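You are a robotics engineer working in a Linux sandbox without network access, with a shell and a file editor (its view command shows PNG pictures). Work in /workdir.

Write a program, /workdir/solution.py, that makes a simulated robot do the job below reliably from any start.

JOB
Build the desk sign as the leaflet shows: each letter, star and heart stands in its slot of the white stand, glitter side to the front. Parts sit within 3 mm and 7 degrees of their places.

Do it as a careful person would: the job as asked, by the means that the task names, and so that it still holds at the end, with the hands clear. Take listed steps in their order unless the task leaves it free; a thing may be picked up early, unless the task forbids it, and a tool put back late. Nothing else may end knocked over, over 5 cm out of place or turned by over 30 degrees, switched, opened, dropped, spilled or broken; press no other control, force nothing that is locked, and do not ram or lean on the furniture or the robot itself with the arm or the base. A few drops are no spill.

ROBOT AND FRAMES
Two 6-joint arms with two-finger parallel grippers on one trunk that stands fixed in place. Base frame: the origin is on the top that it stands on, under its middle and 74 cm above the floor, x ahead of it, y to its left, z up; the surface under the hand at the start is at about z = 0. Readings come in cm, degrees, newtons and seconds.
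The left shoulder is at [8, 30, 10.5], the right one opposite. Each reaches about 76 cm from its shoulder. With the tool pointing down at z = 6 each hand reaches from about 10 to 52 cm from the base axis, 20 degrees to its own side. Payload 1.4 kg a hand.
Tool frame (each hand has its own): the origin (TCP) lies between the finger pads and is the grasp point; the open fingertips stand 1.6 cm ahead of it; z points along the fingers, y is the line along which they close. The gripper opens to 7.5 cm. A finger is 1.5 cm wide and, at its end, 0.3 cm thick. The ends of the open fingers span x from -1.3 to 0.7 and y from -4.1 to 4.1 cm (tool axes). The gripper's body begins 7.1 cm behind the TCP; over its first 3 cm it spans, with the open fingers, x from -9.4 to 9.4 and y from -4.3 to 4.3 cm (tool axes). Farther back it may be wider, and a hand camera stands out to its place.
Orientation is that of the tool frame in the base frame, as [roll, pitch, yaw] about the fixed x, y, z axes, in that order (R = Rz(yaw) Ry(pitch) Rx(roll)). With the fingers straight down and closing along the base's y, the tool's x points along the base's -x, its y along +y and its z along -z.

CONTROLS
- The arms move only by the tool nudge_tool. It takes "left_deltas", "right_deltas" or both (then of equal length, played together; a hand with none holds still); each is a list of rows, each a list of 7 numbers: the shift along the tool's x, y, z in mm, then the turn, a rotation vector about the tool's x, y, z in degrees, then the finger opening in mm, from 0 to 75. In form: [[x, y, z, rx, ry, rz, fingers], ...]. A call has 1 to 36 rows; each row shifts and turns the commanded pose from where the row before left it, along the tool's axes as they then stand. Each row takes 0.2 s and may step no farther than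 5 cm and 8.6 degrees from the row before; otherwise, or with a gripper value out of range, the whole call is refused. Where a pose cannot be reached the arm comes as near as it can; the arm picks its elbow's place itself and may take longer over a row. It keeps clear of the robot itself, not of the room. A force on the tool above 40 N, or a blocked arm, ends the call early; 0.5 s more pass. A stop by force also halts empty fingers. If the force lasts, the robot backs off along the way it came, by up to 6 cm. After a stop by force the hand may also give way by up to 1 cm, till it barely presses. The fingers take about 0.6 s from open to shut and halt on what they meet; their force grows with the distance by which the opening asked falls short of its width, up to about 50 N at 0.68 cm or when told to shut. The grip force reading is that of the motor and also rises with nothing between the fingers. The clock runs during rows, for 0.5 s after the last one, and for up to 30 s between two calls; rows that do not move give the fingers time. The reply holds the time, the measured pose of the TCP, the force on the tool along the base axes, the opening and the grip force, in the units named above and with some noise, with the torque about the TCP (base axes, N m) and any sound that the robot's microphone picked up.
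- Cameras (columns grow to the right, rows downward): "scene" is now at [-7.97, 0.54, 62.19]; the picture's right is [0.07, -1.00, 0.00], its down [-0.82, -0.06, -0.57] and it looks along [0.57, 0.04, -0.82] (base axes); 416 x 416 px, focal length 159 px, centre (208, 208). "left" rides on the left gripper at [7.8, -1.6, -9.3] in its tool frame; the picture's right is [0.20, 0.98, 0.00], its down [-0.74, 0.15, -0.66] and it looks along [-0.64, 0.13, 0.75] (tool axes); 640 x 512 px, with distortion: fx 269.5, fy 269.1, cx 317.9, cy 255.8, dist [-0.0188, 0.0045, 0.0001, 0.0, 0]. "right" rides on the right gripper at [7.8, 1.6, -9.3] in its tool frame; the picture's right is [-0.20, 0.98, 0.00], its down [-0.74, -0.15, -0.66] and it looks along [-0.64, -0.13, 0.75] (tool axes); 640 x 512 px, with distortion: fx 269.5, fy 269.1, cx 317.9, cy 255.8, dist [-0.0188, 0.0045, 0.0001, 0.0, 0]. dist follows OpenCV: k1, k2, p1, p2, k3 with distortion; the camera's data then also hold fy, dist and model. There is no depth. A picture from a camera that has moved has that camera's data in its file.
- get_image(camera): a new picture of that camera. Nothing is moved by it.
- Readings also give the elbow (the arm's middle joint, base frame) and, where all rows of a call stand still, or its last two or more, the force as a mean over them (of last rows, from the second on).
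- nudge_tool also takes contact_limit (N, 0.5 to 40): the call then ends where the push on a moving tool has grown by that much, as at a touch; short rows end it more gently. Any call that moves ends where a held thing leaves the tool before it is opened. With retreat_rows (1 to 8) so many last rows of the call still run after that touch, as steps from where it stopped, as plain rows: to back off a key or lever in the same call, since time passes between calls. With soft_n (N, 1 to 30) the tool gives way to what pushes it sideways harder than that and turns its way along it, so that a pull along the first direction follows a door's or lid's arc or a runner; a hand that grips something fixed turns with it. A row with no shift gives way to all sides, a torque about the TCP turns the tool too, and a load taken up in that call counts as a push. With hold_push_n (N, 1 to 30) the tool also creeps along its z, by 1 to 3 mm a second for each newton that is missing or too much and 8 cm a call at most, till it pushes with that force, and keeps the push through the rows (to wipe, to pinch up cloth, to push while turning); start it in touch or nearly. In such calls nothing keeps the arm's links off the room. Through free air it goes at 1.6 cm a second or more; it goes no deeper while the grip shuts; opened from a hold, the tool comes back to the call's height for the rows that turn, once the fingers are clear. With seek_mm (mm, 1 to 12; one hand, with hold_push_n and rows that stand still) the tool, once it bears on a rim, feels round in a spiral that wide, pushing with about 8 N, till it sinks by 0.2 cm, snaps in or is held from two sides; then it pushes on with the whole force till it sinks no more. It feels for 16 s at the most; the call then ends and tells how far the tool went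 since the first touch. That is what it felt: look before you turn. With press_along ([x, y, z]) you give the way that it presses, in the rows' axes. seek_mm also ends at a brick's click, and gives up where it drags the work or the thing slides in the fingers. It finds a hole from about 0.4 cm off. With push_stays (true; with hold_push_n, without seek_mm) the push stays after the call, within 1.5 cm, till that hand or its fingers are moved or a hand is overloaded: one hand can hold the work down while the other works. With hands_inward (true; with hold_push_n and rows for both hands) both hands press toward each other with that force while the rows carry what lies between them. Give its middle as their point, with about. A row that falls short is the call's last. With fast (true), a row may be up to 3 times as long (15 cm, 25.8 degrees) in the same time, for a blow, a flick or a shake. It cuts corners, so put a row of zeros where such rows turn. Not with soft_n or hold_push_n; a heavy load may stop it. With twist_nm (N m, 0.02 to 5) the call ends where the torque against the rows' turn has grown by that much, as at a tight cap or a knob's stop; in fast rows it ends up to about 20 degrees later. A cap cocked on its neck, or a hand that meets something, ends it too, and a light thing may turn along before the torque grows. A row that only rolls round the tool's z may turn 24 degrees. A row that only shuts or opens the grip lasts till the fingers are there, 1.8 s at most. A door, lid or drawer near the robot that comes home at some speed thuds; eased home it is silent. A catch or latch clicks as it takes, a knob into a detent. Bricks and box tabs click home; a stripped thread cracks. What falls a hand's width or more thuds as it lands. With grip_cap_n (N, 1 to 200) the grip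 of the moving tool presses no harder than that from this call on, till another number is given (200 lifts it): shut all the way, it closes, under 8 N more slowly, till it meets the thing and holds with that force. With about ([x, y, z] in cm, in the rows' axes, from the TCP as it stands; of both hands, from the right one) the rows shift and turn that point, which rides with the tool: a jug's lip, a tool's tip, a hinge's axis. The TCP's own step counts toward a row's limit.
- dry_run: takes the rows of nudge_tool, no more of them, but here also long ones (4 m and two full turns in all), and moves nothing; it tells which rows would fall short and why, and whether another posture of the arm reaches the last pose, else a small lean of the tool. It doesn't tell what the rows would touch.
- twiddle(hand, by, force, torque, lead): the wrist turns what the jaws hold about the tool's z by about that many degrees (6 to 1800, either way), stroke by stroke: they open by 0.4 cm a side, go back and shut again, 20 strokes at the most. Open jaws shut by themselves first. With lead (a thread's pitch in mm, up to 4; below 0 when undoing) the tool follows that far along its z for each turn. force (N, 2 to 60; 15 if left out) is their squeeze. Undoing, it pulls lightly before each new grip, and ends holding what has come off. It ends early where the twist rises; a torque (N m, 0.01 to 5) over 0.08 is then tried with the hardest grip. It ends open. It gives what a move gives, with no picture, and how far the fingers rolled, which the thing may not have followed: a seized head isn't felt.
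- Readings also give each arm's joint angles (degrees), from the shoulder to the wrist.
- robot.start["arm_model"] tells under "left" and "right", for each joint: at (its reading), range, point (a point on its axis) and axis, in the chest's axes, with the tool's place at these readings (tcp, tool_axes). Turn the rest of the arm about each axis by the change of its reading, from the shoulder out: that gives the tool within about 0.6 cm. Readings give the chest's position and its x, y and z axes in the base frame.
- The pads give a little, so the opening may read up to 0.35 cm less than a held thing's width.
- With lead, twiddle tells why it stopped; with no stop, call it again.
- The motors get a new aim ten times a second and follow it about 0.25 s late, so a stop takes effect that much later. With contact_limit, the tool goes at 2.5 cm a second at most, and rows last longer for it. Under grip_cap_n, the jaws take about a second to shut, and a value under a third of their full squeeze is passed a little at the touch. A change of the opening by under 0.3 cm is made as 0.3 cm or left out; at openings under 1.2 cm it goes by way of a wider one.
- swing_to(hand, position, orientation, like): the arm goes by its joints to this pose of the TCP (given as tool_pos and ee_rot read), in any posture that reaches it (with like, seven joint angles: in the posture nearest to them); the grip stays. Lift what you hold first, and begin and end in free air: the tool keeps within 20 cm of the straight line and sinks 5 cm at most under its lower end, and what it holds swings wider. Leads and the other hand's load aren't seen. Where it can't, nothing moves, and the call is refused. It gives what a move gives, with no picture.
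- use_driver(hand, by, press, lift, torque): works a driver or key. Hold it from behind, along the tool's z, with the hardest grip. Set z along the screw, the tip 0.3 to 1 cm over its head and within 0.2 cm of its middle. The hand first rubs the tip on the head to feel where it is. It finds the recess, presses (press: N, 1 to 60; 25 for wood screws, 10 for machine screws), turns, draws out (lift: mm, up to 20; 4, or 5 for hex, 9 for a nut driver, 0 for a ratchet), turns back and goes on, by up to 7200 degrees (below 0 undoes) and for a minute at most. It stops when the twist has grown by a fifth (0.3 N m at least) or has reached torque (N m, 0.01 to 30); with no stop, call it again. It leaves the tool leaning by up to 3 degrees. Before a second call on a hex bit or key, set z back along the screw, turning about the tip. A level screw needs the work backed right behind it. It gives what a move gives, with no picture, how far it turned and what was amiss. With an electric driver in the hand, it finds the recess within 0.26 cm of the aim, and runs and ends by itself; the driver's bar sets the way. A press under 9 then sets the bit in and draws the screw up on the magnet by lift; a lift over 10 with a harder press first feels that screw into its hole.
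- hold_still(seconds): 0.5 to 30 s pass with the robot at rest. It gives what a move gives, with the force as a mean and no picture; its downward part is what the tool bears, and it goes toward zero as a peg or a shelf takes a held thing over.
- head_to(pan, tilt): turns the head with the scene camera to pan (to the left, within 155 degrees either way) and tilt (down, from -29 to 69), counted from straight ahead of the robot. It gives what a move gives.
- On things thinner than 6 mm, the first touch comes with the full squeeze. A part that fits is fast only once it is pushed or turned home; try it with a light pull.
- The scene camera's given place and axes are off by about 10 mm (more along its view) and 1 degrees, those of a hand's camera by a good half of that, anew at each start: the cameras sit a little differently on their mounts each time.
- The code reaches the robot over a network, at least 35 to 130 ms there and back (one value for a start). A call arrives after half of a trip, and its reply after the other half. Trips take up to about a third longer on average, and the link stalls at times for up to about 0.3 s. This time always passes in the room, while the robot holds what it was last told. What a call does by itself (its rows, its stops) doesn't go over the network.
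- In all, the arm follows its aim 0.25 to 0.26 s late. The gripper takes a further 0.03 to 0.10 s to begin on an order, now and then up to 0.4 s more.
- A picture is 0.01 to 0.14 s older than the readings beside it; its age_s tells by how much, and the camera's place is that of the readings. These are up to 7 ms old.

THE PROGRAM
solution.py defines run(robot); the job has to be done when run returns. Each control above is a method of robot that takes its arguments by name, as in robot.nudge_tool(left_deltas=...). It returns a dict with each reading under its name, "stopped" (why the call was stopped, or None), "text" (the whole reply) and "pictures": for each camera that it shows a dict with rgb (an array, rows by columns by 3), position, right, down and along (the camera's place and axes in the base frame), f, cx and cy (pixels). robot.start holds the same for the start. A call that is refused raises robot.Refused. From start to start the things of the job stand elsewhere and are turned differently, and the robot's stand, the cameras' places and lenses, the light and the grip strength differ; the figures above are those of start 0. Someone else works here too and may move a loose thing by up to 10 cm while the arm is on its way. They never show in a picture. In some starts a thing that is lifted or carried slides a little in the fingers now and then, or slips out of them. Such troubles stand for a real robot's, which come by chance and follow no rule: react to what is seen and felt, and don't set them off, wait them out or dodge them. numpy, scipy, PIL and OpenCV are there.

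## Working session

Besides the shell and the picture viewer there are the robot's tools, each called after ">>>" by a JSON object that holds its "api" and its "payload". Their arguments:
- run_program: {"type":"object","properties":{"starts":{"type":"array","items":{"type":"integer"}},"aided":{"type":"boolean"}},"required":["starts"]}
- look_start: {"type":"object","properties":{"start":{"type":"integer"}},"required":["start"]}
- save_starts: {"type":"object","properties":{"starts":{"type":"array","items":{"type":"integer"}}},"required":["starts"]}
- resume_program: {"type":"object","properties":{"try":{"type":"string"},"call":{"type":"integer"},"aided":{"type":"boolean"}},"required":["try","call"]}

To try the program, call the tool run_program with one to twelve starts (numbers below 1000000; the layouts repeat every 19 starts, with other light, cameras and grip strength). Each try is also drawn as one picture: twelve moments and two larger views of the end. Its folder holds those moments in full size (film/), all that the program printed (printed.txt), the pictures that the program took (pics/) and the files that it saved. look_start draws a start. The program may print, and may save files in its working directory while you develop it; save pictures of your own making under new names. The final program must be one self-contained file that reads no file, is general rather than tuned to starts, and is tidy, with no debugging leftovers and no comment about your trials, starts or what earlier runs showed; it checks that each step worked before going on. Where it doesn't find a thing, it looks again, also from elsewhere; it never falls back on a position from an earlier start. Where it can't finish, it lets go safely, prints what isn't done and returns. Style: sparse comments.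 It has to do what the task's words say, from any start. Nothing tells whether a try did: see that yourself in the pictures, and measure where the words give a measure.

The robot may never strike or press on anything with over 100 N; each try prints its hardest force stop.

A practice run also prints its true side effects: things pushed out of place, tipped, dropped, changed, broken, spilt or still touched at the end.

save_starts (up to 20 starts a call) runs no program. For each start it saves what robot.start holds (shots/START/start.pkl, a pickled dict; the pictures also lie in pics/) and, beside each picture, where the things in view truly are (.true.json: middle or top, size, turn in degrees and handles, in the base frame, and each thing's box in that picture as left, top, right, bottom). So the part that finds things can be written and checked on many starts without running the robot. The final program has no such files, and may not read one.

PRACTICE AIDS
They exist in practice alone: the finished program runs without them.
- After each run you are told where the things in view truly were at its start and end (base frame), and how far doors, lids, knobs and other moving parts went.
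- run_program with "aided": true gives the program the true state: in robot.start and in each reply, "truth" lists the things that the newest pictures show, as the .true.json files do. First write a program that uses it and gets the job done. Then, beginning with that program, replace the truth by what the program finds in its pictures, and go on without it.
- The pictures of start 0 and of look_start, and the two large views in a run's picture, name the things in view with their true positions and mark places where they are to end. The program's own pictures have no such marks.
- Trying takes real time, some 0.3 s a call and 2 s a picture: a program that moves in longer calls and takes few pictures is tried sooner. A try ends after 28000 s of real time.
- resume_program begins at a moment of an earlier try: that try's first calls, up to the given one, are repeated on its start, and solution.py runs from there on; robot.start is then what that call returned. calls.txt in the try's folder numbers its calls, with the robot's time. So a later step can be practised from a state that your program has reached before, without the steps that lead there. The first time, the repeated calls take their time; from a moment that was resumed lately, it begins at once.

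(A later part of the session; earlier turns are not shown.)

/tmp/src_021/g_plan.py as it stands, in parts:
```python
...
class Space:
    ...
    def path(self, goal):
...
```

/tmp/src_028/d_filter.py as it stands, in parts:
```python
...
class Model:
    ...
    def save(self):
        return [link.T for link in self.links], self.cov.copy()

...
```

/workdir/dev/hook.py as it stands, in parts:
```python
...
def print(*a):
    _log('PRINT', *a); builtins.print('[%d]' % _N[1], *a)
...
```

>>> {"api": "run_program", "payload": {"starts": [152,153,154,155,156,157,158,159,160,161,162,163], "aided": false}}

```text
start 152: the program ran to its end; ended at 570 s after 371 calls; force stops 0; side effects: none; picture: runs/030_start152/film.png
truly, at the start (base frame, cm): sign stand middle [32.0, 4.2, 3.9], turned -90.0 degrees; standing star middle [29.0, -21.7, 4.1], turned -90.0 degrees; standing v letter middle [38.0, -25.3, 4.0], turned -90.0 degrees; standing o letter middle [29.0, -28.9, 4.2], turned -90.0 degrees; standing t letter middle [29.0, 30.1, 4.0], turned 90.0 degrees; standing e letter middle [38.0, 40.5, 4.0], turned -90.0 degrees; standing star middle [38.0, 33.7, 4.1], turned -90.0 degrees; standing u letter middle [38.0, 26.9, 4.1], turned 90.0 degrees; standing s letter middle [38.0, -18.5, 4.1], turned 90.0 degrees; standing a letter middle [29.0, 37.3, 4.1], turned -90.0 degrees; standing heart middle [38.0, -32.1, 3.9], turned -90.0 degrees; letter holder middle [33.5, 33.7, 1.7], turned -90.0 degrees; letter holder middle [33.5, -25.3, 1.7], turned -90.0 degrees; work board middle [39.0, 4.2, 0.4], turned -90.0 degrees; sign leaflet middle [67.8, 0.7, 13.3], turned -90.0 degrees
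truly, at the end (base frame, cm): sign stand middle [32.0, 4.2, 3.9], turned -90.0 degrees; standing star middle [34.4, 17.2, 8.6], turned -90.0 degrees; standing v letter middle [34.4, 12.0, 8.5], turned -90.0 degrees; standing o letter middle [34.4, 6.8, 8.7], turned -90.0 degrees; standing t letter middle [34.4, 1.6, 8.5], turned -90.0 degrees; standing e letter middle [34.4, -3.6, 8.5], turned -90.0 degrees; standing star middle [34.4, -8.8, 8.6], turned -90.0 degrees; standing u letter middle [29.3, 12.0, 4.6], turned -90.0 degrees; standing s letter middle [29.3, 6.8, 4.6], turned -90.0 degrees; standing a letter middle [29.3, 1.6, 4.6], turned -90.0 degrees; standing heart middle [29.3, -3.6, 4.4], turned -90.0 degrees; letter holder middle [33.7, -25.3, 1.7], turned -90.0 degrees; letter holder middle [33.7, 33.7, 1.7], turned -90.0 degrees; work board middle [39.0, 4.2, 0.4], turned -90.0 degrees
The sign is built.

start 153: the program ran to its end; ended at 871 s after 538 calls; force stops 0; side effects: none; picture: runs/030_start153/film.png
truly, at the start (base frame, cm): sign stand middle [30.8, 13.9, 3.8], turned -34.0 degrees; standing star middle [29.0, -11.7, 4.1], turned -90.0 degrees; standing v letter middle [38.0, -15.3, 4.0], turned -90.0 degrees; standing o letter middle [29.0, -18.9, 4.2], turned -90.0 degrees; standing t letter middle [29.0, 40.1, 4.0], turned 90.0 degrees; standing e letter middle [38.0, 50.5, 4.0], turned -90.0 degrees; standing star middle [38.0, 43.7, 4.1], turned -90.0 degrees; standing u letter middle [38.0, 36.9, 4.1], turned 90.0 degrees; standing s letter middle [38.0, -8.5, 4.1], turned 90.0 degrees; standing a letter middle [29.0, 47.3, 4.1], turned -90.0 degrees; standing heart middle [38.0, -22.1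, 3.9], turned -90.0 degrees; letter holder middle [33.5, 43.7, 1.7], turned -90.0 degrees; letter holder middle [33.5, -15.3, 1.7], turned -90.0 degrees; work board middle [39.0, 14.2, 0.4], turned -90.0 degrees
truly, at the end (base frame, cm): sign stand middle [30.8, 13.9, 3.8], turned -34.0 degrees; standing star middle [21.4, 23.3, 8.4], turned -34.0 degrees; standing v letter middle [25.7, 20.3, 8.4], turned -34.0 degrees; standing o letter middle [30.0, 17.4, 8.6], turned -34.0 degrees; standing t letter middle [34.3, 14.5, 8.5], turned -34.0 degrees; standing e letter middle [38.6, 11.5, 8.5], turned -34.0 degrees; standing star middle [42.9, 8.6, 8.6], turned -34.0 degrees; standing u letter middle [22.8, 16.1, 4.4], turned -35.0 degrees; standing s letter middle [27.1, 13.1, 4.5], turned -34.0 degrees; standing a letter middle [31.4, 10.2, 4.5], turned -34.0 degrees; standing heart middle [35.7, 7.3, 4.4], turned -34.0 degrees; letter holder middle [33.7, 43.7, 1.7], turned -89.0 degrees; letter holder middle [33.7, -15.3, 1.7], turned -89.0 degrees; work board middle [39.0, 14.2, 0.4], turned -90.0 degrees; sign leaflet middle [67.5, 14.2, 13.3], turned -90.0 degrees
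The sign is built.

start 154: the program ran to its end; ended at 712 s after 446 calls; force stops 0; side effects: none; picture: runs/030_start154/film.png
truly, at the start (base frame, cm): sign stand middle [27.0, 9.2, 3.9], turned -90.0 degrees; standing star middle [24.0, -16.7, 4.1], turned -90.0 degrees; standing v letter middle [33.0, -20.3, 4.0], turned -90.0 degrees; standing o letter middle [24.0, -23.9, 4.2], turned -90.0 degrees; standing t letter middle [24.0, 35.1, 4.0], turned 90.0 degrees; standing e letter middle [33.0, 45.5, 4.0], turned -90.0 degrees; standing star middle [33.0, 38.7, 4.1], turned -90.0 degrees; standing u letter middle [33.0, 31.9, 4.1], turned 90.0 degrees; standing s letter middle [33.0, -13.5, 4.1], turned 90.0 degrees; standing heart middle [33.0, -27.1, 3.9], turned -90.0 degrees; letter holder middle [28.5, 38.7, 1.7], turned -90.0 degrees; letter holder middle [28.5, -20.3, 1.7], turned -90.0 degrees; work board middle [34.0, 9.2, 0.4], turned -90.0 degrees; sign leaflet middle [62.9, 10.6, 13.3], turned -90.0 degrees
truly, at the end (base frame, cm): sign stand middle [27.0, 9.2, 3.9], turned -90.0 degrees; standing star middle [29.4, 22.2, 8.6], turned -90.0 degrees; standing v letter middle [29.4, 17.0, 8.5], turned -90.0 degrees; standing o letter middle [29.4, 11.8, 8.7], turned -90.0 degrees; standing t letter middle [29.4, 6.6, 8.5], turned -90.0 degrees; standing e letter middle [29.4, 1.4, 8.5], turned -90.0 degrees; standing star middle [29.4, -3.8, 8.6], turned -90.0 degrees; standing u letter middle [24.3, 17.0, 4.6], turned -90.0 degrees; standing s letter middle [24.3, 11.8, 4.6], turned -90.0 degrees; standing a letter middle [24.3, 6.6, 4.6], turned -90.0 degrees; standing heart middle [24.3, 1.4, 4.4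], turned -90.0 degrees; letter holder middle [28.7, 38.7, 1.7], turned -90.0 degrees; letter holder middle [28.5, -20.3, 1.7], turned -90.0 degrees; work board middle [34.0, 9.2, 0.4], turned -90.0 degrees; sign leaflet middle [62.9, 10.6, 13.3], turned -90.0 degrees
The sign is built.

start 155: the program ran to its end; ended at 685 s after 428 calls; force stops 0; side effects: none; picture: runs/030_start155/film.png
truly, at the start (base frame, cm): sign stand middle [32.0, 4.2, 3.9], turned -90.0 degrees; standing star middle [29.0, -21.7, 4.1], turned -90.0 degrees; standing v letter middle [38.0, -25.3, 4.0], turned -90.0 degrees; standing o letter middle [29.0, -28.9, 4.2], turned -90.0 degrees; standing t letter middle [29.0, 30.1, 4.0], turned 90.0 degrees; standing e letter middle [38.0, 40.5, 4.0], turned -90.0 degrees; standing star middle [38.0, 33.7, 4.1], turned -90.0 degrees; standing u letter middle [38.0, 26.9, 4.1], turned 90.0 degrees; standing s letter middle [38.0, -18.5, 4.1], turned 90.0 degrees; standing a letter middle [29.0, 37.3, 4.1], turned -90.0 degrees; standing heart middle [38.0, -32.1, 3.9], turned -90.0 degrees; letter holder middle [33.5, 33.7, 1.7], turned -90.0 degrees; letter holder middle [33.5, -25.3, 1.7], turned -90.0 degrees; work board middle [39.0, 4.2, 0.4], turned -90.0 degrees; sign leaflet middle [68.2, 1.0, 13.3], turned -90.0 degrees
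truly, at the end (base frame, cm): sign stand middle [32.0, 4.2, 3.9], turned -90.0 degrees; standing star middle [34.4, 17.2, 8.6], turned -90.0 degrees; standing v letter middle [34.4, 12.0, 8.5], turned -90.0 degrees; standing o letter middle [34.4, 6.8, 8.7], turned -90.0 degrees; standing t letter middle [34.4, 1.6, 8.5], turned -90.0 degrees; standing e letter middle [34.4, -3.6, 8.5], turned -90.0 degrees; standing star middle [34.4, -8.8, 8.6], turned -90.0 degrees; standing u letter middle [29.3, 12.0, 4.6], turned -90.0 degrees; standing s letter middle [29.3, 6.8, 4.6], turned -90.0 degrees; standing a letter middle [29.3, 1.6, 4.6], turned -90.0 degrees; standing heart middle [29.3, -3.6, 4.4], turned -90.0 degrees; letter holder middle [33.5, -25.3, 1.7], turned -90.0 degrees; letter holder middle [33.8, 33.7, 1.7], turned -91.0 degrees; work board middle [39.0, 4.2, 0.4], turned -90.0 degrees
The sign is built.

start 156: the program ran to its end; ended at 851 s after 517 calls; force stops 0; side effects: none; picture: runs/030_start156/film.png
truly, at the start (base frame, cm): sign stand middle [27.0, 9.2, 3.9], turned -90.0 degrees; standing star middle [24.0, -16.7, 4.1], turned -90.0 degrees; standing v letter middle [33.0, -20.3, 4.0], turned -90.0 degrees; standing o letter middle [24.0, -23.9, 4.2], turned -90.0 degrees; standing t letter middle [24.0, 35.1, 4.0], turned 90.0 degrees; standing e letter middle [33.0, 45.5, 4.0], turned -90.0 degrees; standing star middle [33.0, 38.7, 4.1], turned -90.0 degrees; standing u letter middle [33.0, 31.9, 4.1], turned 90.0 degrees; standing s letter middle [33.0, -13.5, 4.1], turned 90.0 degrees; standing heart middle [33.0, -27.1, 3.9], turned -90.0 degrees; letter holder middle [28.5, 38.7, 1.7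], turned -90.0 degrees; letter holder middle [28.5, -20.3, 1.7], turned -90.0 degrees; work board middle [34.0, 9.2, 0.4], turned -90.0 degrees; sign leaflet middle [62.8, 9.3, 13.3], turned -92.0 degrees
truly, at the end (base frame, cm): sign stand middle [27.0, 9.2, 3.9], turned -90.0 degrees; standing star middle [29.4, 22.2, 8.6], turned -90.0 degrees; standing v letter middle [29.4, 17.0, 8.5], turned -90.0 degrees; standing o letter middle [29.4, 11.8, 8.7], turned -90.0 degrees; standing t letter middle [29.4, 6.6, 8.5], turned -90.0 degrees; standing e letter middle [29.4, 1.4, 8.5], turned -90.0 degrees; standing star middle [29.4, -3.8, 8.6], turned -90.0 degrees; standing u letter middle [24.3, 17.0, 4.6], turned -90.0 degrees; standing s letter middle [24.3, 11.8, 4.6], turned -90.0 degrees; standing a letter middle [24.3, 6.6, 4.6], turned -90.0 degrees; standing heart middle [24.3, 1.4, 4.4], turned -90.0 degrees; letter holder middle [28.5, 38.7, 1.7], turned -89.0 degrees; letter holder middle [28.9, -20.2, 1.7], turned -89.0 degrees; work board middle [34.0, 9.2, 0.4], turned -90.0 degrees; sign leaflet middle [62.8, 9.3, 13.3], turned -92.0 degrees
The sign is built.

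start 157: the program ran to its end; ended at 706 s after 428 calls; force stops 0; side effects: none; picture: runs/030_start157/film.png
truly, at the start (base frame, cm): sign stand middle [32.0, 9.2, 3.9], turned -90.0 degrees; standing star middle [29.0, -16.7, 4.1], turned -90.0 degrees; standing v letter middle [38.0, -20.3, 4.0], turned -90.0 degrees; standing o letter middle [29.0, -23.9, 4.2], turned -90.0 degrees; standing t letter middle [29.0, 35.1, 4.0], turned 90.0 degrees; standing e letter middle [38.0, 45.5, 4.0], turned -90.0 degrees; standing star middle [38.0, 38.7, 4.1], turned -90.0 degrees; standing u letter middle [38.0, 31.9, 4.1], turned 90.0 degrees; standing s letter middle [38.0, -13.5, 4.1], turned 90.0 degrees; standing a letter middle [29.0, 42.3, 4.1], turned -90.0 degrees; standing heart middle [38.0, -27.1, 3.9], turned -90.0 degrees; letter holder middle [33.5, 38.7, 1.7], turned -90.0 degrees; letter holder middle [33.5, -20.3, 1.7], turned -90.0 degrees; work board middle [39.0, 9.2, 0.4], turned -90.0 degrees; sign leaflet middle [68.0, 7.6, 13.3], turned -89.0 degrees
truly, at the end (base frame, cm): sign stand middle [32.0, 9.2, 3.9], turned -90.0 degrees; standing star middle [34.4, 22.2, 8.6], turned -90.0 degrees; standing v letter middle [34.4, 17.0, 8.5], turned -90.0 degrees; standing o letter middle [34.4, 11.8, 8.7], turned -90.0 degrees; standing t letter middle [34.4, 6.6, 8.5], turned -90.0 degrees; standing e letter middle [34.4, 1.4, 8.5], turned -90.0 degrees; standing star middle [34.4, -3.8, 8.6], turned -90.0 degrees; standing u letter middle [29.3, 17.0, 4.6], turned -90.0 degrees; standing s letter middle [29.3, 11.8, 4.6], turned -90.0 degrees; standing a letter middle [29.3, 6.6, 4.6], turned -90.0 degrees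; standing heart middle [29.3, 1.4, 4.4], turned -89.0 degrees; letter holder middle [33.5, -20.3, 1.7], turned -90.0 degrees; letter holder middle [33.6, 38.7, 1.7], turned -90.0 degrees; work board middle [39.0, 9.2, 0.4], turned -90.0 degrees
The sign is built.

start 158: the program ran to its end; ended at 653 s after 407 calls; force stops 0; side effects: none; picture: runs/030_start158/film.png
truly, at the start (base frame, cm): sign stand middle [30.2, 8.8, 3.9], turned 44.0 degrees; standing star middle [24.0, -16.7, 4.1], turned -90.0 degrees; standing v letter middle [33.0, -20.3, 4.0], turned -90.0 degrees; standing o letter middle [24.0, -23.9, 4.2], turned -90.0 degrees; standing t letter middle [24.0, 35.1, 4.0], turned 90.0 degrees; standing e letter middle [33.0, 45.5, 4.0], turned -90.0 degrees; standing star middle [33.0, 38.7, 4.1], turned -90.0 degrees; standing u letter middle [33.0, 31.9, 4.1], turned 90.0 degrees; standing s letter middle [33.0, -13.5, 4.1], turned 90.0 degrees; standing heart middle [33.0, -27.1, 3.9], turned -90.0 degrees; letter holder middle [28.5, 38.7, 1.7], turned -90.0 degrees; letter holder middle [28.5, -20.3, 1.7], turned -90.0 degrees; work board middle [34.0, 9.2, 0.4], turned -90.0 degrees; sign leaflet middle [62.6, 11.1, 13.3], turned -91.0 degrees
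truly, at the end (base frame, cm): sign stand middle [30.2, 8.8, 3.9], turned 44.0 degrees; standing star middle [19.2, 1.5, 8.6], turned 45.0 degrees; standing v letter middle [23.0, 5.1, 8.5], turned 44.0 degrees; standing o letter middle [26.7, 8.7, 8.7], turned 44.0 degrees; standing t letter middle [30.4, 12.3, 8.5], turned 44.0 degrees; standing e letter middle [34.1, 16.0, 8.5], turned 44.0 degrees; standing star middle [37.9, 19.6, 8.6], turned 45.0 degrees; standing u letter middle [26.5, 1.4, 4.6], turned 44.0 degrees; standing s letter middle [30.2, 5.0, 4.6], turned 44.0 degrees; standing a letter middle [34.0, 8.7, 4.6], turned 45.0 degrees; standing heart middle [37.7, 12.3, 4.4], turned 44.0 degrees; letter holder middle [28.5, 38.7, 1.7], turned -90.0 degrees; letter holder middle [28.7, -20.3, 1.7], turned -90.0 degrees; work board middle [34.0, 9.2, 0.4], turned -90.0 degrees; sign leaflet middle [62.6, 11.1, 13.3], turned -91.0 degrees
The sign is built.

start 159: the program ran to its end; ended at 689 s after 421 calls; force stops 0; side effects: none; picture: runs/030_start159/film.png
truly, at the start (base frame, cm): sign stand middle [28.6, 7.7, 3.9], turned 64.0 degrees; standing star middle [24.0, -16.7, 4.1], turned -90.0 degrees; standing v letter middle [33.0, -20.3, 4.0], turned -90.0 degrees; standing o letter middle [24.0, -23.9, 4.2], turned -90.0 degrees; standing t letter middle [24.0, 35.1, 4.0], turned 90.0 degrees; standing e letter middle [33.0, 45.5, 4.0], turned -90.0 degrees; standing star middle [33.0, 38.7, 4.1], turned -90.0 degrees; standing u letter middle [33.0, 31.9, 4.1], turned 90.0 degrees; standing s letter middle [33.0, -13.5, 4.1], turned 90.0 degrees; standing heart middle [33.0, -27.1, 3.9], turned -90.0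 degrees; letter holder middle [28.5, 38.7, 1.7], turned -90.0 degrees; letter holder middle [28.5, -20.3, 1.7], turned -90.0 degrees; work board middle [34.0, 9.2, 0.4], turned -90.0 degrees; sign leaflet middle [62.5, 9.2, 13.3], turned -90.0 degrees
truly, at the end (base frame, cm): sign stand middle [28.6, 7.7, 3.9], turned 64.0 degrees; standing star middle [20.8, -2.9, 8.6], turned 64.0 degrees; standing v letter middle [23.0, 1.7, 8.5], turned 64.0 degrees; standing o letter middle [25.3, 6.4, 8.7], turned 64.0 degrees; standing t letter middle [27.5, 11.1, 8.5], turned 64.0 degrees; standing e letter middle [29.8, 15.8, 8.5], turned 64.0 degrees; standing star middle [32.1, 20.4, 8.6], turned 64.0 degrees; standing u letter middle [27.6, -0.5, 4.6], turned 64.0 degrees; standing s letter middle [29.9, 4.2, 4.6], turned 65.0 degrees; standing a letter middle [32.2, 8.8, 4.6], turned 64.0 degrees; standing heart middle [34.4, 13.6, 4.4], turned 64.0 degrees; letter holder middle [28.4, 38.7, 1.7], turned -90.0 degrees; letter holder middle [28.6, -20.3, 1.7], turned -90.0 degrees; work board middle [34.0, 9.2, 0.4], turned -90.0 degrees; sign leaflet middle [62.5, 9.2, 13.3], turned -90.0 degrees
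The sign is built.

start 160: the program ran to its end; ended at 663 s after 407 calls; force stops 0; side effects: none; picture: runs/030_start160/film.png
truly, at the start (base frame, cm): sign stand middle [27.0, -0.8, 3.9], turned -90.0 degrees; standing star middle [24.0, -26.7, 4.1], turned -90.0 degrees; standing v letter middle [33.0, -30.3, 4.0], turned -90.0 degrees; standing o letter middle [24.0, -33.9, 4.2], turned -90.0 degrees; standing t letter middle [24.0, 25.1, 4.0], turned 90.0 degrees; standing e letter middle [33.0, 35.5, 4.0], turned -90.0 degrees; standing star middle [33.0, 28.7, 4.1], turned -90.0 degrees; standing u letter middle [33.0, 21.9, 4.1], turned 90.0 degrees; standing s letter middle [33.0, -23.5, 4.1], turned 90.0 degrees; standing a letter middle [24.0, 32.3, 4.1], turned -90.0 degrees; standing heart middle [33.0, -37.1, 3.9], turned -90.0 degrees; letter holder middle [28.5, 28.7, 1.7], turned -90.0 degrees; letter holder middle [28.5, -30.3, 1.7], turned -90.0 degrees; work board middle [34.0, -0.8, 0.4], turned -90.0 degrees; sign leaflet middle [62.9, -2.1, 13.3], turned -90.0 degrees
truly, at the end (base frame, cm): sign stand middle [27.0, -0.8, 3.9], turned -90.0 degrees; standing star middle [29.4, 12.2, 8.6], turned -90.0 degrees; standing v letter middle [29.4, 7.0, 8.5], turned -90.0 degrees; standing o letter middle [29.4, 1.8, 8.7], turned -90.0 degrees; standing t letter middle [29.4, -3.4, 8.5], turned -90.0 degrees; standing e letter middle [29.4, -8.6, 8.5], turned -90.0 degrees; standing star middle [29.4, -13.8, 8.6], turned -89.0 degrees; standing u letter middle [24.3, 7.0, 4.6], turned -90.0 degrees; standing s letter middle [24.3, 1.8, 4.6], turned -90.0 degrees; standing a letter middle [24.3, -3.4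, 4.6], turned -90.0 degrees; standing heart middle [24.3, -8.6, 4.4], turned -90.0 degrees; letter holder middle [28.7, 28.7, 1.7], turned -90.0 degrees; letter holder middle [28.5, -30.3, 1.7], turned -90.0 degrees; work board middle [34.0, -0.8, 0.4], turned -90.0 degrees
The sign is built.

start 161: the program ran to its end; ended at 1097 s after 660 calls; force stops 0; side effects: none; picture: runs/030_start161/film.png
truly, at the start (base frame, cm): sign stand middle [33.8, 19.1, 3.9], turned 150.0 degrees; standing star middle [29.0, -6.7, 4.1], turned -90.0 degrees; standing v letter middle [38.0, -10.3, 4.0], turned -90.0 degrees; standing o letter middle [29.0, -13.9, 4.2], turned -90.0 degrees; standing t letter middle [29.0, 45.1, 4.0], turned 90.0 degrees; standing e letter middle [38.0, 55.5, 4.0], turned -90.0 degrees; standing star middle [38.0, 48.7, 4.1], turned -90.0 degrees; standing u letter middle [38.0, 41.9, 4.1], turned 90.0 degrees; standing s letter middle [38.0, -3.5, 4.1], turned 90.0 degrees; standing a letter middle [29.0, 52.3, 4.1], turned -90.0 degrees; standing heart middle [38.0, -17.1, 3.9], turned -90.0 degrees; letter holder middle [33.5, 48.7, 1.7], turned -90.0 degrees; letter holder middle [33.5, -10.3, 1.7], turned -90.0 degrees; work board middle [39.0, 19.2, 0.4], turned -90.0 degrees
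truly, at the end (base frame, cm): sign stand middle [33.8, 19.1, 3.9], turned 150.0 degrees; standing star middle [43.8, 10.5, 8.7], turned 150.0 degrees; standing v letter middle [39.3, 13.0, 8.5], turned 150.0 degrees; standing o letter middle [34.8, 15.6, 8.7], turned 150.0 degrees; standing t letter middle [30.3, 18.2, 8.5], turned 150.0 degrees; standing e letter middle [25.7, 20.8, 8.4], turned 150.0 degrees; standing star middle [21.2, 23.4, 8.5], turned 150.0 degrees; standing u letter middle [41.9, 17.5, 4.7], turned 150.0 degrees; standing s letter middle [37.4, 20.2, 4.7], turned 150.0 degrees; standing a letter middle [32.9, 22.8, 4.6], turned 150.0 degrees; standing heart middle [28.4, 25.3, 4.5], turned 150.0 degrees; work board middle [39.0, 19.2, 0.4], turned -90.0 degrees; letter holder middle [33.6, 48.7, 1.7], turned -90.0 degrees; letter holder middle [33.7, -10.3, 1.7], turned -90.0 degrees; sign leaflet middle [67.5, 19.2, 13.3], turned -90.0 degrees
The sign is built.

start 162: the program ran to its end; ended at 634 s after 402 calls; force stops 0; side effects: none; picture: runs/030_start162/film.png
truly, at the start (base frame, cm): sign stand middle [25.6, -0.2, 3.9], turned -81.0 degrees; standing star middle [24.0, -26.7, 4.1], turned -90.0 degrees; standing v letter middle [33.0, -30.3, 4.0], turned -90.0 degrees; standing o letter middle [24.0, -33.9, 4.2], turned -90.0 degrees; standing t letter middle [24.0, 25.1, 4.0], turned 90.0 degrees; standing e letter middle [33.0, 35.5, 4.0], turned -90.0 degrees; standing star middle [33.0, 28.7, 4.1], turned -90.0 degrees; standing u letter middle [33.0, 21.9, 4.1], turned 90.0 degrees; standing s letter middle [33.0, -23.5, 4.1], turned 90.0 degrees; standing a letter middle [24.0,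 32.3, 4.1], turned -90.0 degrees; standing heart middle [33.0, -37.1, 3.9], turned -90.0 degrees; letter holder middle [28.5, 28.7, 1.7], turned -90.0 degrees; letter holder middle [28.5, -30.3, 1.7], turned -90.0 degrees; work board middle [34.0, -0.8, 0.4], turned -90.0 degrees; sign leaflet middle [62.7, -1.6, 13.3], turned -91.0 degrees
truly, at the end (base frame, cm): sign stand middle [25.6, -0.2, 3.9], turned -81.0 degrees; standing star middle [26.0, 13.0, 8.6], turned -81.0 degrees; standing v letter middle [26.8, 7.8, 8.5], turned -81.0 degrees; standing o letter middle [27.6, 2.7, 8.7], turned -81.0 degrees; standing t letter middle [28.4, -2.4, 8.5], turned -81.0 degrees; standing e letter middle [29.2, -7.5, 8.5], turned -81.0 degrees; standing star middle [29.9, -12.7, 8.6], turned -81.0 degrees; standing u letter middle [21.8, 7.1, 4.6], turned -81.0 degrees; standing s letter middle [22.5, 1.9, 4.6], turned -81.0 degrees; standing a letter middle [23.3, -3.2, 4.6], turned -81.0 degrees; standing heart middle [24.1, -8.3, 4.4], turned -81.0 degrees; letter holder middle [28.7, 28.7, 1.7], turned -90.0 degrees; letter holder middle [28.5, -30.3, 1.7], turned -90.0 degrees; work board middle [34.0, -0.8, 0.4], turned -90.0 degrees
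The sign is built.

start 163: the program ran to its end; ended at 781 s after 472 calls; force stops 0; side effects: none; picture: runs/030_start163/film.png
truly, at the start (base frame, cm): sign stand middle [35.6, 9.6, 3.9], turned 95.0 degrees; standing star middle [29.0, -16.7, 4.1], turned -90.0 degrees; standing v letter middle [38.0, -20.3, 4.0], turned -90.0 degrees; standing o letter middle [29.0, -23.9, 4.2], turned -90.0 degrees; standing t letter middle [29.0, 35.1, 4.0], turned 90.0 degrees; standing e letter middle [38.0, 45.5, 4.0], turned -90.0 degrees; standing star middle [38.0, 38.7, 4.1], turned -90.0 degrees; standing u letter middle [38.0, 31.9, 4.1], turned 90.0 degrees; standing s letter middle [38.0, -13.5, 4.1], turned 90.0 degrees; standing a letter middle [29.0, 42.3, 4.1], turned -90.0 degrees; standing heart middle [38.0, -27.1, 3.9], turned -90.0 degrees; letter holder middle [33.5, 38.7, 1.7], turned -90.0 degrees; letter holder middle [33.5, -20.3, 1.7], turned -90.0 degrees; work board middle [39.0, 9.2, 0.4], turned -90.0 degrees; sign leaflet middle [67.5, 9.3, 13.3], turned -90.0 degrees
truly, at the end (base frame, cm): sign stand middle [35.6, 9.6, 3.9], turned 95.0 degrees; standing star middle [34.4, -3.6, 8.6], turned 95.0 degrees; standing v letter middle [33.9, 1.6, 8.5], turned 95.0 degrees; standing o letter middle [33.4, 6.8, 8.7], turned 95.0 degrees; standing t letter middle [33.0, 11.9, 8.5], turned 95.0 degrees; standing e letter middle [32.5, 17.1, 8.5], turned 95.0 degrees; standing star middle [32.0, 22.3, 8.6], turned 95.0 degrees; standing u letter middle [39.0, 2.1, 4.6], turned 95.0 degrees; standing s letter middle [38.6, 7.3, 4.6], turned 95.0 degrees; standing a letter middle [38.1, 12.4, 4.6], turned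 96.0 degrees; standing heart middle [37.6, 17.6, 4.4], turned 95.0 degrees; letter holder middle [33.5, 38.7, 1.7], turned -90.0 degrees; letter holder middle [33.4, -20.3, 1.7], turned -90.0 degrees; work board middle [39.0, 9.2, 0.4], turned -90.0 degrees
The sign is built.
```

```bash
cd /workdir; python - <<'E'
import numpy as np
# end poses of run 030 copied from the reply: stand (x,y,z,yaw), then the ten parts in sign order
R={
152:((32.0,4.2,3.9,-90),[(34.4,17.2,8.6,-90),(34.4,12.0,8.5,-90),(34.4,6.8,8.7,-90),(34.4,1.6,8.5,-90),(34.4,-3.6,8.5,-90),(34.4,-8.8,8.6,-90),(29.3,12.0,4.6,-90),(29.3,6.8,4.6,-90),(29.3,1.6,4.6,-90),(29.3,-3.6,4.4,-90)]),
153:((30.8,13.9,3.8,-34),[(21.4,23.3,8.4,-34),(25.7,20.3,8.4,-34),(30.0,17.4,8.6,-34),(34.3,14.5,8.5,-34),(38.6,11.5,8.5,-34),(42.9,8.6,8.6,-34),(22.8,16.1,4.4,-35),(27.1,13.1,4.5,-34),(31.4,10.2,4.5,-34),(35.7,7.3,4.4,-34)]),
154:((27.0,9.2,3.9,-90),[(29.4,22.2,8.6,-90),(29.4,17.0,8.5,-90),(29.4,11.8,8.7,-90),(29.4,6.6,8.5,-90),(29.4,1.4,8.5,-90),(29.4,-3.8,8.6,-90),(24.3,17.0,4.6,-90),(24.3,11.8,4.6,-90),(24.3,6.6,4.6,-90),(24.3,1.4,4.4,-90)]),
155:((32.0,4.2,3.9,-90),[(34.4,17.2,8.6,-90),(34.4,12.0,8.5,-90),(34.4,6.8,8.7,-90),(34.4,1.6,8.5,-90),(34.4,-3.6,8.5,-90),(34.4,-8.8,8.6,-90),(29.3,12.0,4.6,-90),(29.3,6.8,4.6,-90),(29.3,1.6,4.6,-90),(29.3,-3.6,4.4,-90)]),
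156:((27.0,9.2,3.9,-90),[(29.4,22.2,8.6,-90),(29.4,17.0,8.5,-90),(29.4,11.8,8.7,-90),(29.4,6.6,8.5,-90),(29.4,1.4,8.5,-90),(29.4,-3.8,8.6,-90),(24.3,17.0,4.6,-90),(24.3,11.8,4.6,-90),(24.3,6.6,4.6,-90),(24.3,1.4,4.4,-90)]),
157:((32.0,9.2,3.9,-90),[(34.4,22.2,8.6,-90),(34.4,17.0,8.5,-90),(34.4,11.8,8.7,-90),(34.4,6.6,8.5,-90),(34.4,1.4,8.5,-90),(34.4,-3.8,8.6,-90),(29.3,17.0,4.6,-90),(29.3,11.8,4.6,-90),(29.3,6.6,4.6,-90),(29.3,1.4,4.4,-89)]),
158:((30.2,8.8,3.9,44),[(19.2,1.5,8.6,45),(23.0,5.1,8.5,44),(26.7,8.7,8.7,44),(30.4,12.3,8.5,44),(34.1,16.0,8.5,44),(37.9,19.6,8.6,45),(26.5,1.4,4.6,44),(30.2,5.0,4.6,44),(34.0,8.7,4.6,45),(37.7,12.3,4.4,44)]),
159:((28.6,7.7,3.9,64),[(20.8,-2.9,8.6,64),(23.0,1.7,8.5,64),(25.3,6.4,8.7,64),(27.5,11.1,8.5,64),(29.8,15.8,8.5,64),(32.1,20.4,8.6,64),(27.6,-0.5,4.6,64),(29.9,4.2,4.6,65),(32.2,8.8,4.6,64),(34.4,13.6,4.4,64)]),
160:((27.0,-0.8,3.9,-90),[(29.4,12.2,8.6,-90),(29.4,7.0,8.5,-90),(29.4,1.8,8.7,-90),(29.4,-3.4,8.5,-90),(29.4,-8.6,8.5,-90),(29.4,-13.8,8.6,-89),(24.3,7.0,4.6,-90),(24.3,1.8,4.6,-90),(24.3,-3.4,4.6,-90),(24.3,-8.6,4.4,-90)]),
161:((33.8,19.1,3.9,150),[(43.8,10.5,8.7,150),(39.3,13.0,8.5,150),(34.8,15.6,8.7,150),(30.3,18.2,8.5,150),(25.7,20.8,8.4,150),(21.2,23.4,8.5,150),(41.9,17.5,4.7,150),(37.4,20.2,4.7,150),(32.9,22.8,4.6,150),(28.4,25.3,4.5,150)]),
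162:((25.6,-0.2,3.9,-81),[(26.0,13.0,8.6,-81),(26.8,7.8,8.5,-81),(27.6,2.7,8.7,-81),(28.4,-2.4,8.5,-81),(29.2,-7.5,8.5,-81),(29.9,-12.7,8.6,-81),(21.8,7.1,4.6,-81),(22.5,1.9,4.6,-81),(23.3,-3.2,4.6,-81),(24.1,-8.3,4.4,-81)]),
163:((35.6,9.6,3.9,95),[(34.4,-3.6,8.6,95),(33.9,1.6,8.5,95),(33.4,6.8,8.7,95),(33.0,11.9,8.5,95),(32.5,17.1,8.5,95),(32.0,22.3,8.6,95),(39.0,2.1,4.6,95),(38.6,7.3,4.6,95),(38.1,12.4,4.6,96),(37.6,17.6,4.4,95)])}
def loc(s,P):
    a=np.radians(s[3]);c,n=np.cos(a),np.sin(a);d=np.array(P)-s
    return np.c_[c*d[:,0]+n*d[:,1],-n*d[:,0]+c*d[:,1],d[:,2],d[:,3]]
due=np.array([(-13+5.2*i,2.4,z-3.9,0) for i,z in enumerate((8.6,8.5,8.7,8.5,8.5,8.6))]+[(-7.8+5.2*i,-2.7,z-3.9,0) for i,z in enumerate((4.6,4.6,4.6,4.4))])
for k,(s,P) in R.items():
    e=loc(s,P)-due; print(k,'worst mm %.1f'%(10*np.linalg.norm(e[:,:3],axis=1).max()),'deg',np.abs(e[:,3]).max())
E
for s in $(seq 152 163); do echo "$s: $(cat runs/030_start$s/printed.txt | tr '\n' '|' | cut -c1-300)"; done
cat src/[a-y]_*.py | cmp - solution.py && echo same; head -c 600 runs/030_start161/calls.txt; grep -n "#" solution.py
```

```text
152 worst mm 0.0 deg 0.0
153 worst mm 1.8 deg 1.0
154 worst mm 0.0 deg 0.0
155 worst mm 0.0 deg 0.0
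156 worst mm 0.0 deg 0.0
157 worst mm 0.0 deg 1.0
158 worst mm 0.8 deg 1.0
159 worst mm 0.9 deg 1.0
160 worst mm 0.0 deg 1.0
161 worst mm 2.1 deg 0.0
162 worst mm 1.1 deg 0.0
163 worst mm 1.0 deg 1.0
152: The sign is built.|
153: The sign is built.|
154: The sign is built.|
155: The sign is built.|
156: The sign is built.|
157: The sign is built.|
158: The sign is built.|
159: The sign is built.|
160: The sign is built.|
161: The sign is built.|
162: The sign is built.|
163: The sign is built.|
same
1 3.7 s nudge_tool
2 3.8 s dry_run
3 7.0 s nudge_tool
4 9.2 s nudge_tool
5 9.3 s dry_run
6 12.4 s nudge_tool
7 12.5 s get_image
8 16.2 s dry_run
9 20.1 s nudge_tool
10 20.2 s get_image
11 23.0 s dry_run
12 26.9 s nudge_tool
13 27.7 s dry_run
14 30.2 s nudge_tool
15 30.3 s get_image
16 32.4 s dry_run
17 34.9 s nudge_tool
18 35.0 s dry_run
19 39.2 s nudge_tool
20 39.3 s get_image
21 40.2 s dry_run
22 44.4 s nudge_tool
23 44.5 s dry_run
24 47.4 s nudge_tool
25 47.5 s get_image
26 48.1 s dry_run
27 50.9 s nudge_tool
28 51.0 s dry_run
29 54.6 s nudge_tool
30 54.8 s get_image
31 57.1 s dry_run
32 6119:# ---------------------------------------------------------------- poses
162:# ---------------------------------------------------------------- shapes
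164:# The parts are dark but glossy: seen at a slant their faces show SHEEN, nearly edge-on GLARE.
190:        self.edges = np.zeros((0, 5, 3))  # point, direction, normals of both faces, (outline only, 0, 0)
246:# Parts are seen from the front, with the origin under the middle of the tab.
324:PAD = np.array([-0.4, 0, 0.25])  # the middle of the fingers' hold, in the tool frame
325:INWARD = np.array([np.sin(20 * DEG), 0, np.cos(20 * DEG)])  # the way in which the wedge-shaped fingers point
397:# ---------------------------------------------------------------- pictures
399:TONES = np.array([[0.3, 1.2, 0], [0.5, -1.2, 1.2], [0.2, 0, -1.2]], np.float32)  # brightness, two hues
509:        weights = np.maximum(1.4 * np.abs(unit(contrast)), (0.35, 1, 1)).clip(max=1)  # shadows spoil mere brightness
641:            if label == MAT:  # what is dark but keeps the mat's hue may be a shadow
656:            P = np.array([1e3, 0, 5])  # far outside the picture
716:# ---------------------------------------------------------------- uncertain poses
934:# ---------------------------------------------------------------- the arms
1082:# ---------------------------------------------------------------- the scene
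1084:SIGN = ("red star", "V", "O", "T", "E", "blue star", "U", "S", "A", "heart")  # in the order of STAND_SLOTS
1274:        for k in range(len(groups) if lost and groups else 1):  # rows of slots can fit one slot off
1471:# ---------------------------------------------------------------- planning
1477:CRUISE = 12.5  # clears the finished sign
1478:Grip = collections.namedtuple("Grip", "T width cost")  # T is the tool's pose on the part
1815:# ---------------------------------------------------------------- the job
1864:    # ------------------------------------------------------------ looking
2040:    # ------------------------------------------------------------ handling
2192:            if end[2] > 0.68:  # a part that has slid down in the fingers meets the slot's floor early
2233:    # ------------------------------------------------------------ the whole
```

View /workdir/runs/030_start161/film.png

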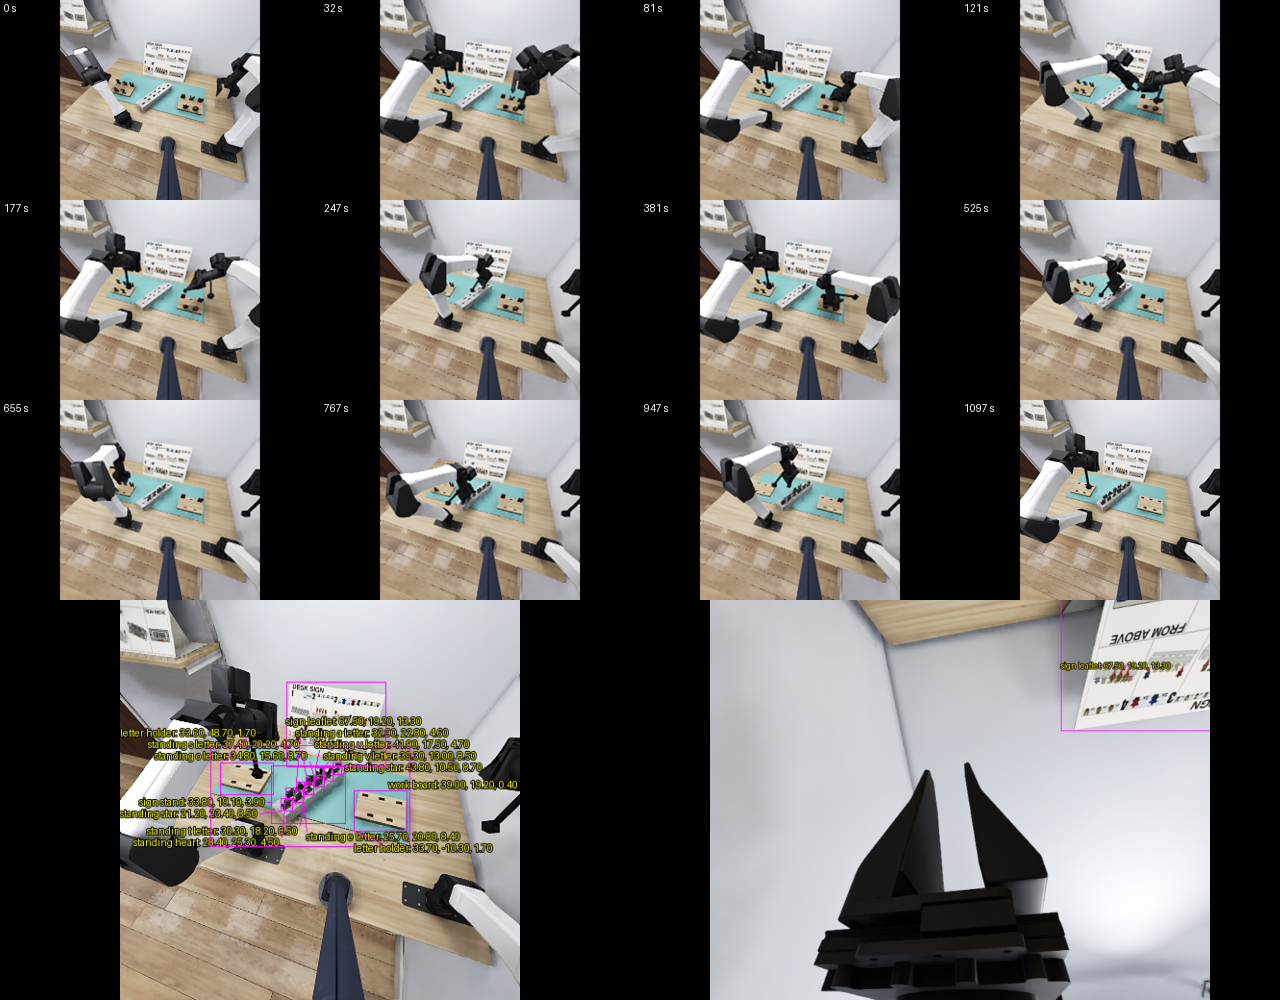

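View /workdir/runs/030_start153/film.png

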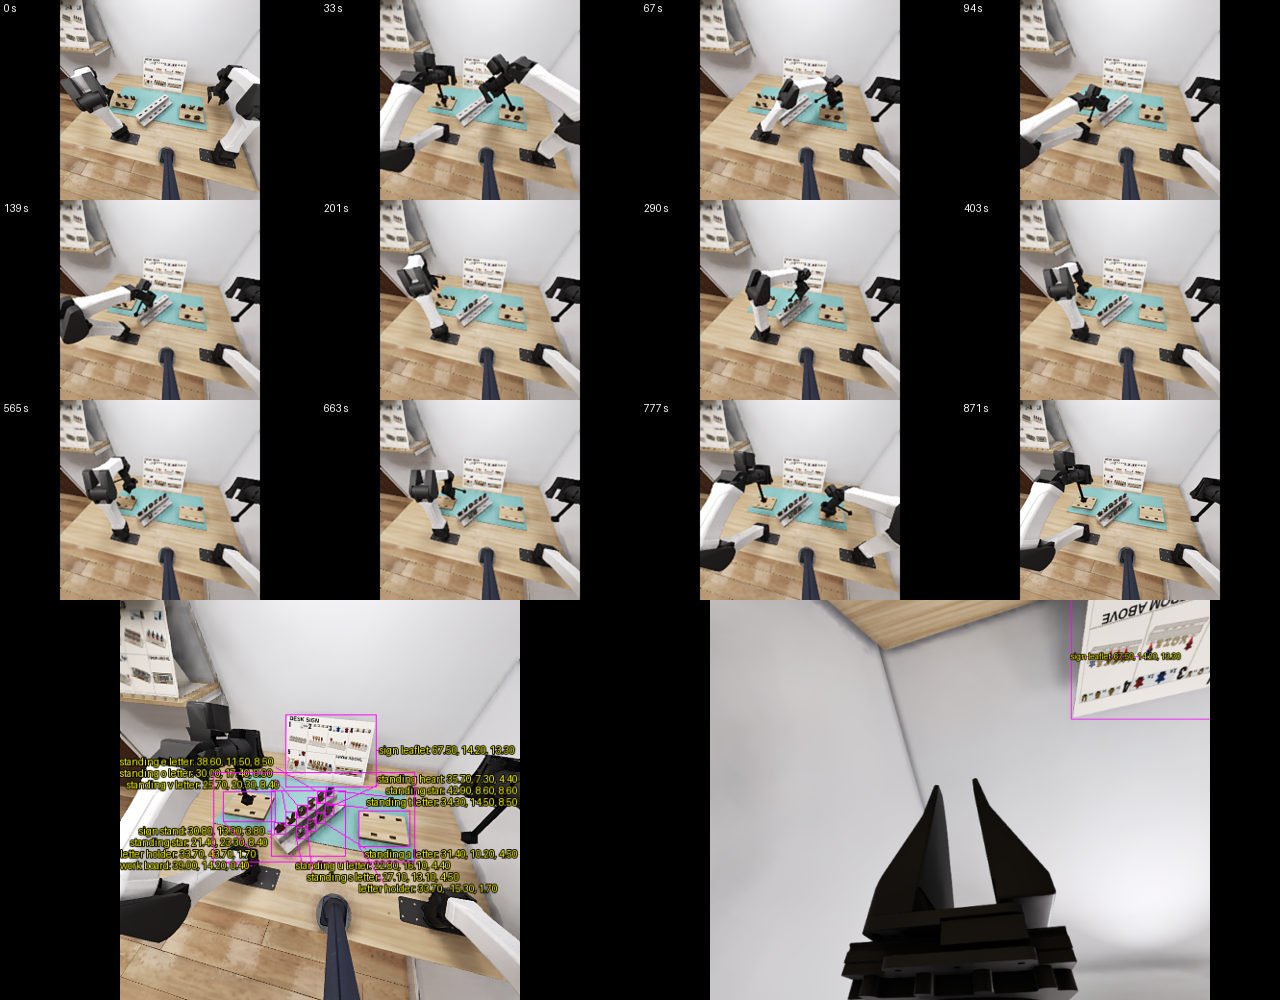

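```bash
cd /workdir; python - <<'E'
import glob,os
from PIL import Image,ImageDraw
W=Image.new('RGB',(4*480,3*384))
for i,s in enumerate(range(152,164)):
    f=sorted(p for p in glob.glob(f'runs/030_start{s}/pics/*') if p.endswith(('.png','.jpg')) and 'scene' not in p)
    if not f: print(s,'no pictures'); continue
    p=max(f,key=lambda p:int(os.path.basename(p).split('_')[0]))
    im=Image.open(p).convert('RGB').crop((80,40,560,424)); ImageDraw.Draw(im).text((4,4),f'{s} {os.path.basename(p)}',fill=(255,0,0))
    W.paste(im,(i%4*480,i//4*384)); print(s,len(f),os.path.basename(p))
W.save('/tmp/last_views_030.png')
E
```

```text
152 106 414_left.png
153 154 589_right.png
154 126 492_left.png
155 118 474_left.png
156 144 566_left.png
157 121 474_left.png
158 116 451_right.png
159 118 466_left.png
160 111 453_right.png
161 186 715_left.png
162 112 447_right.png
163 134 520_left.png
```

View /tmp/last_views_030.png

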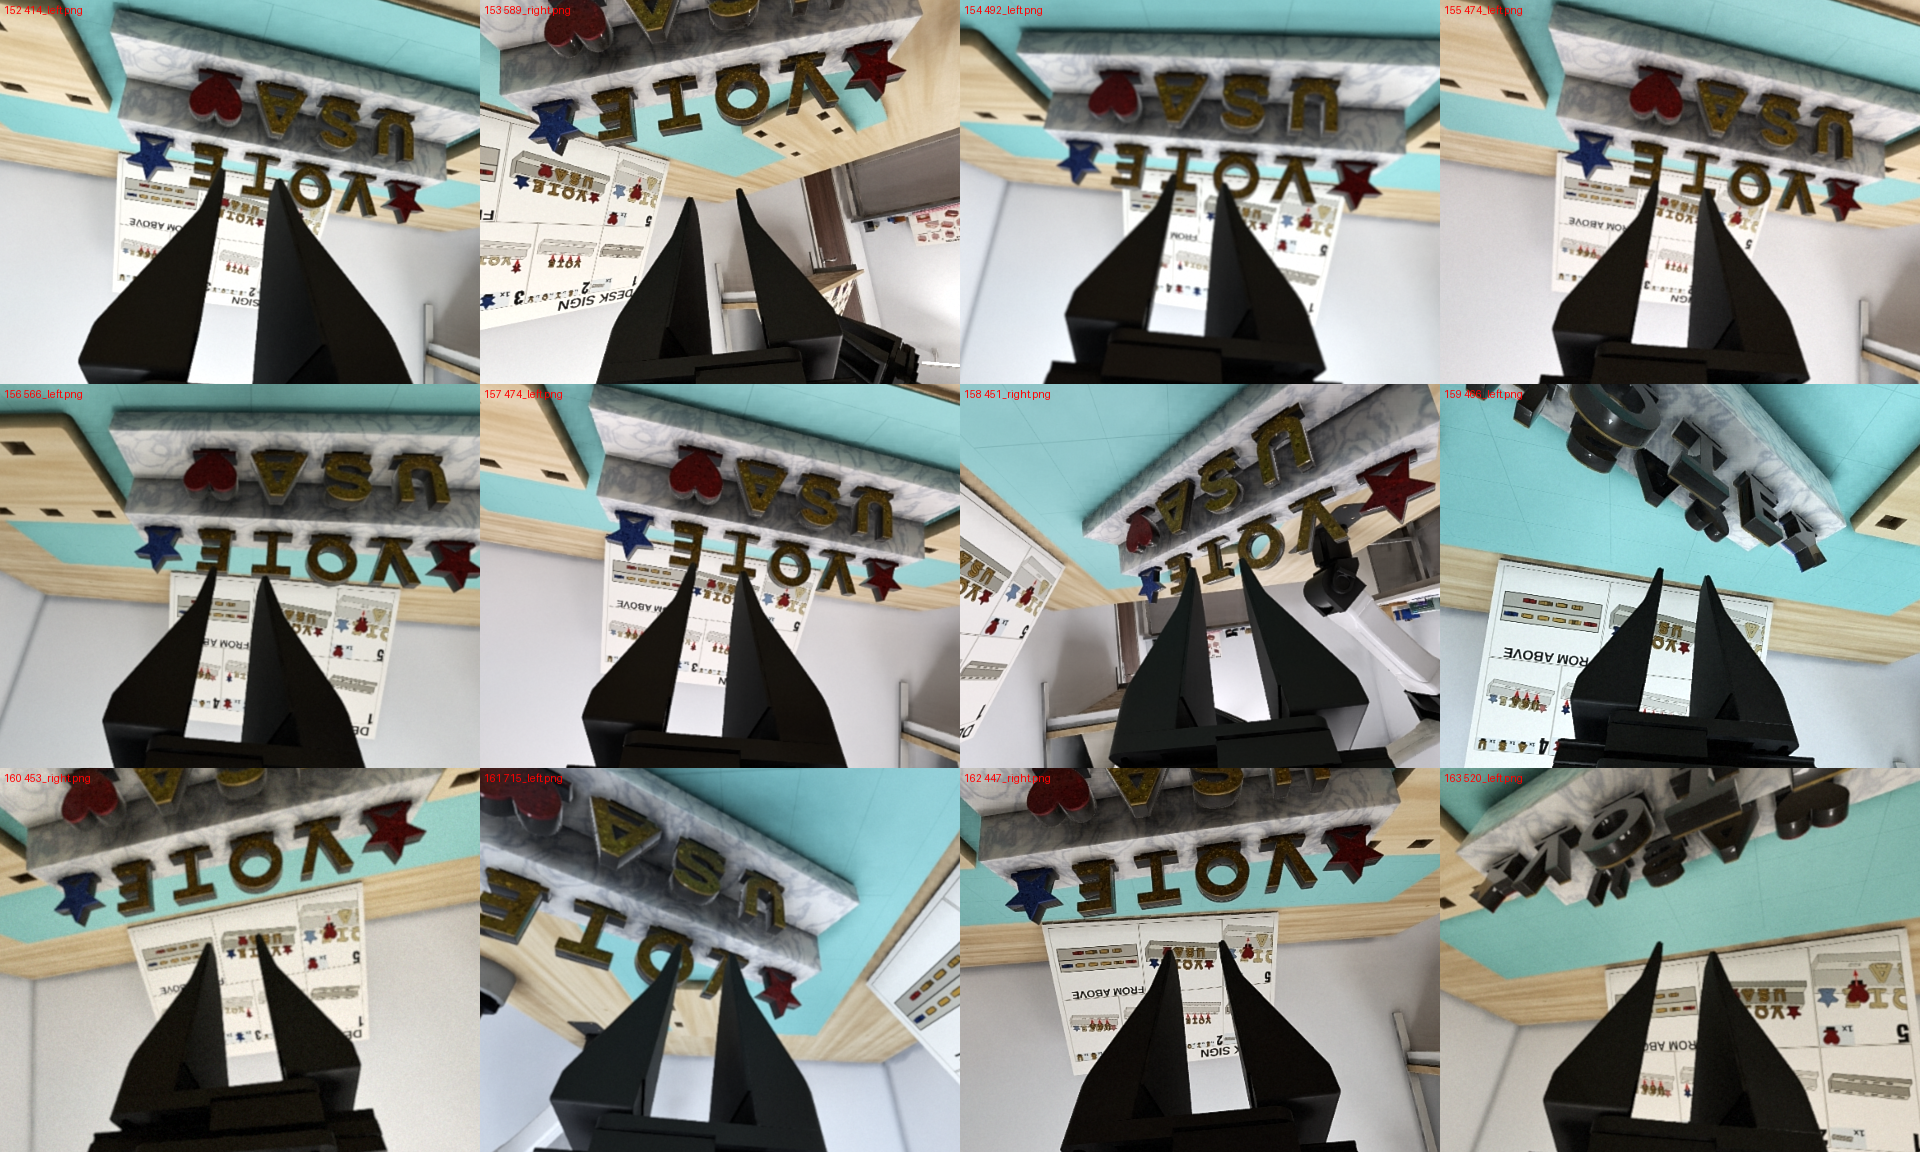

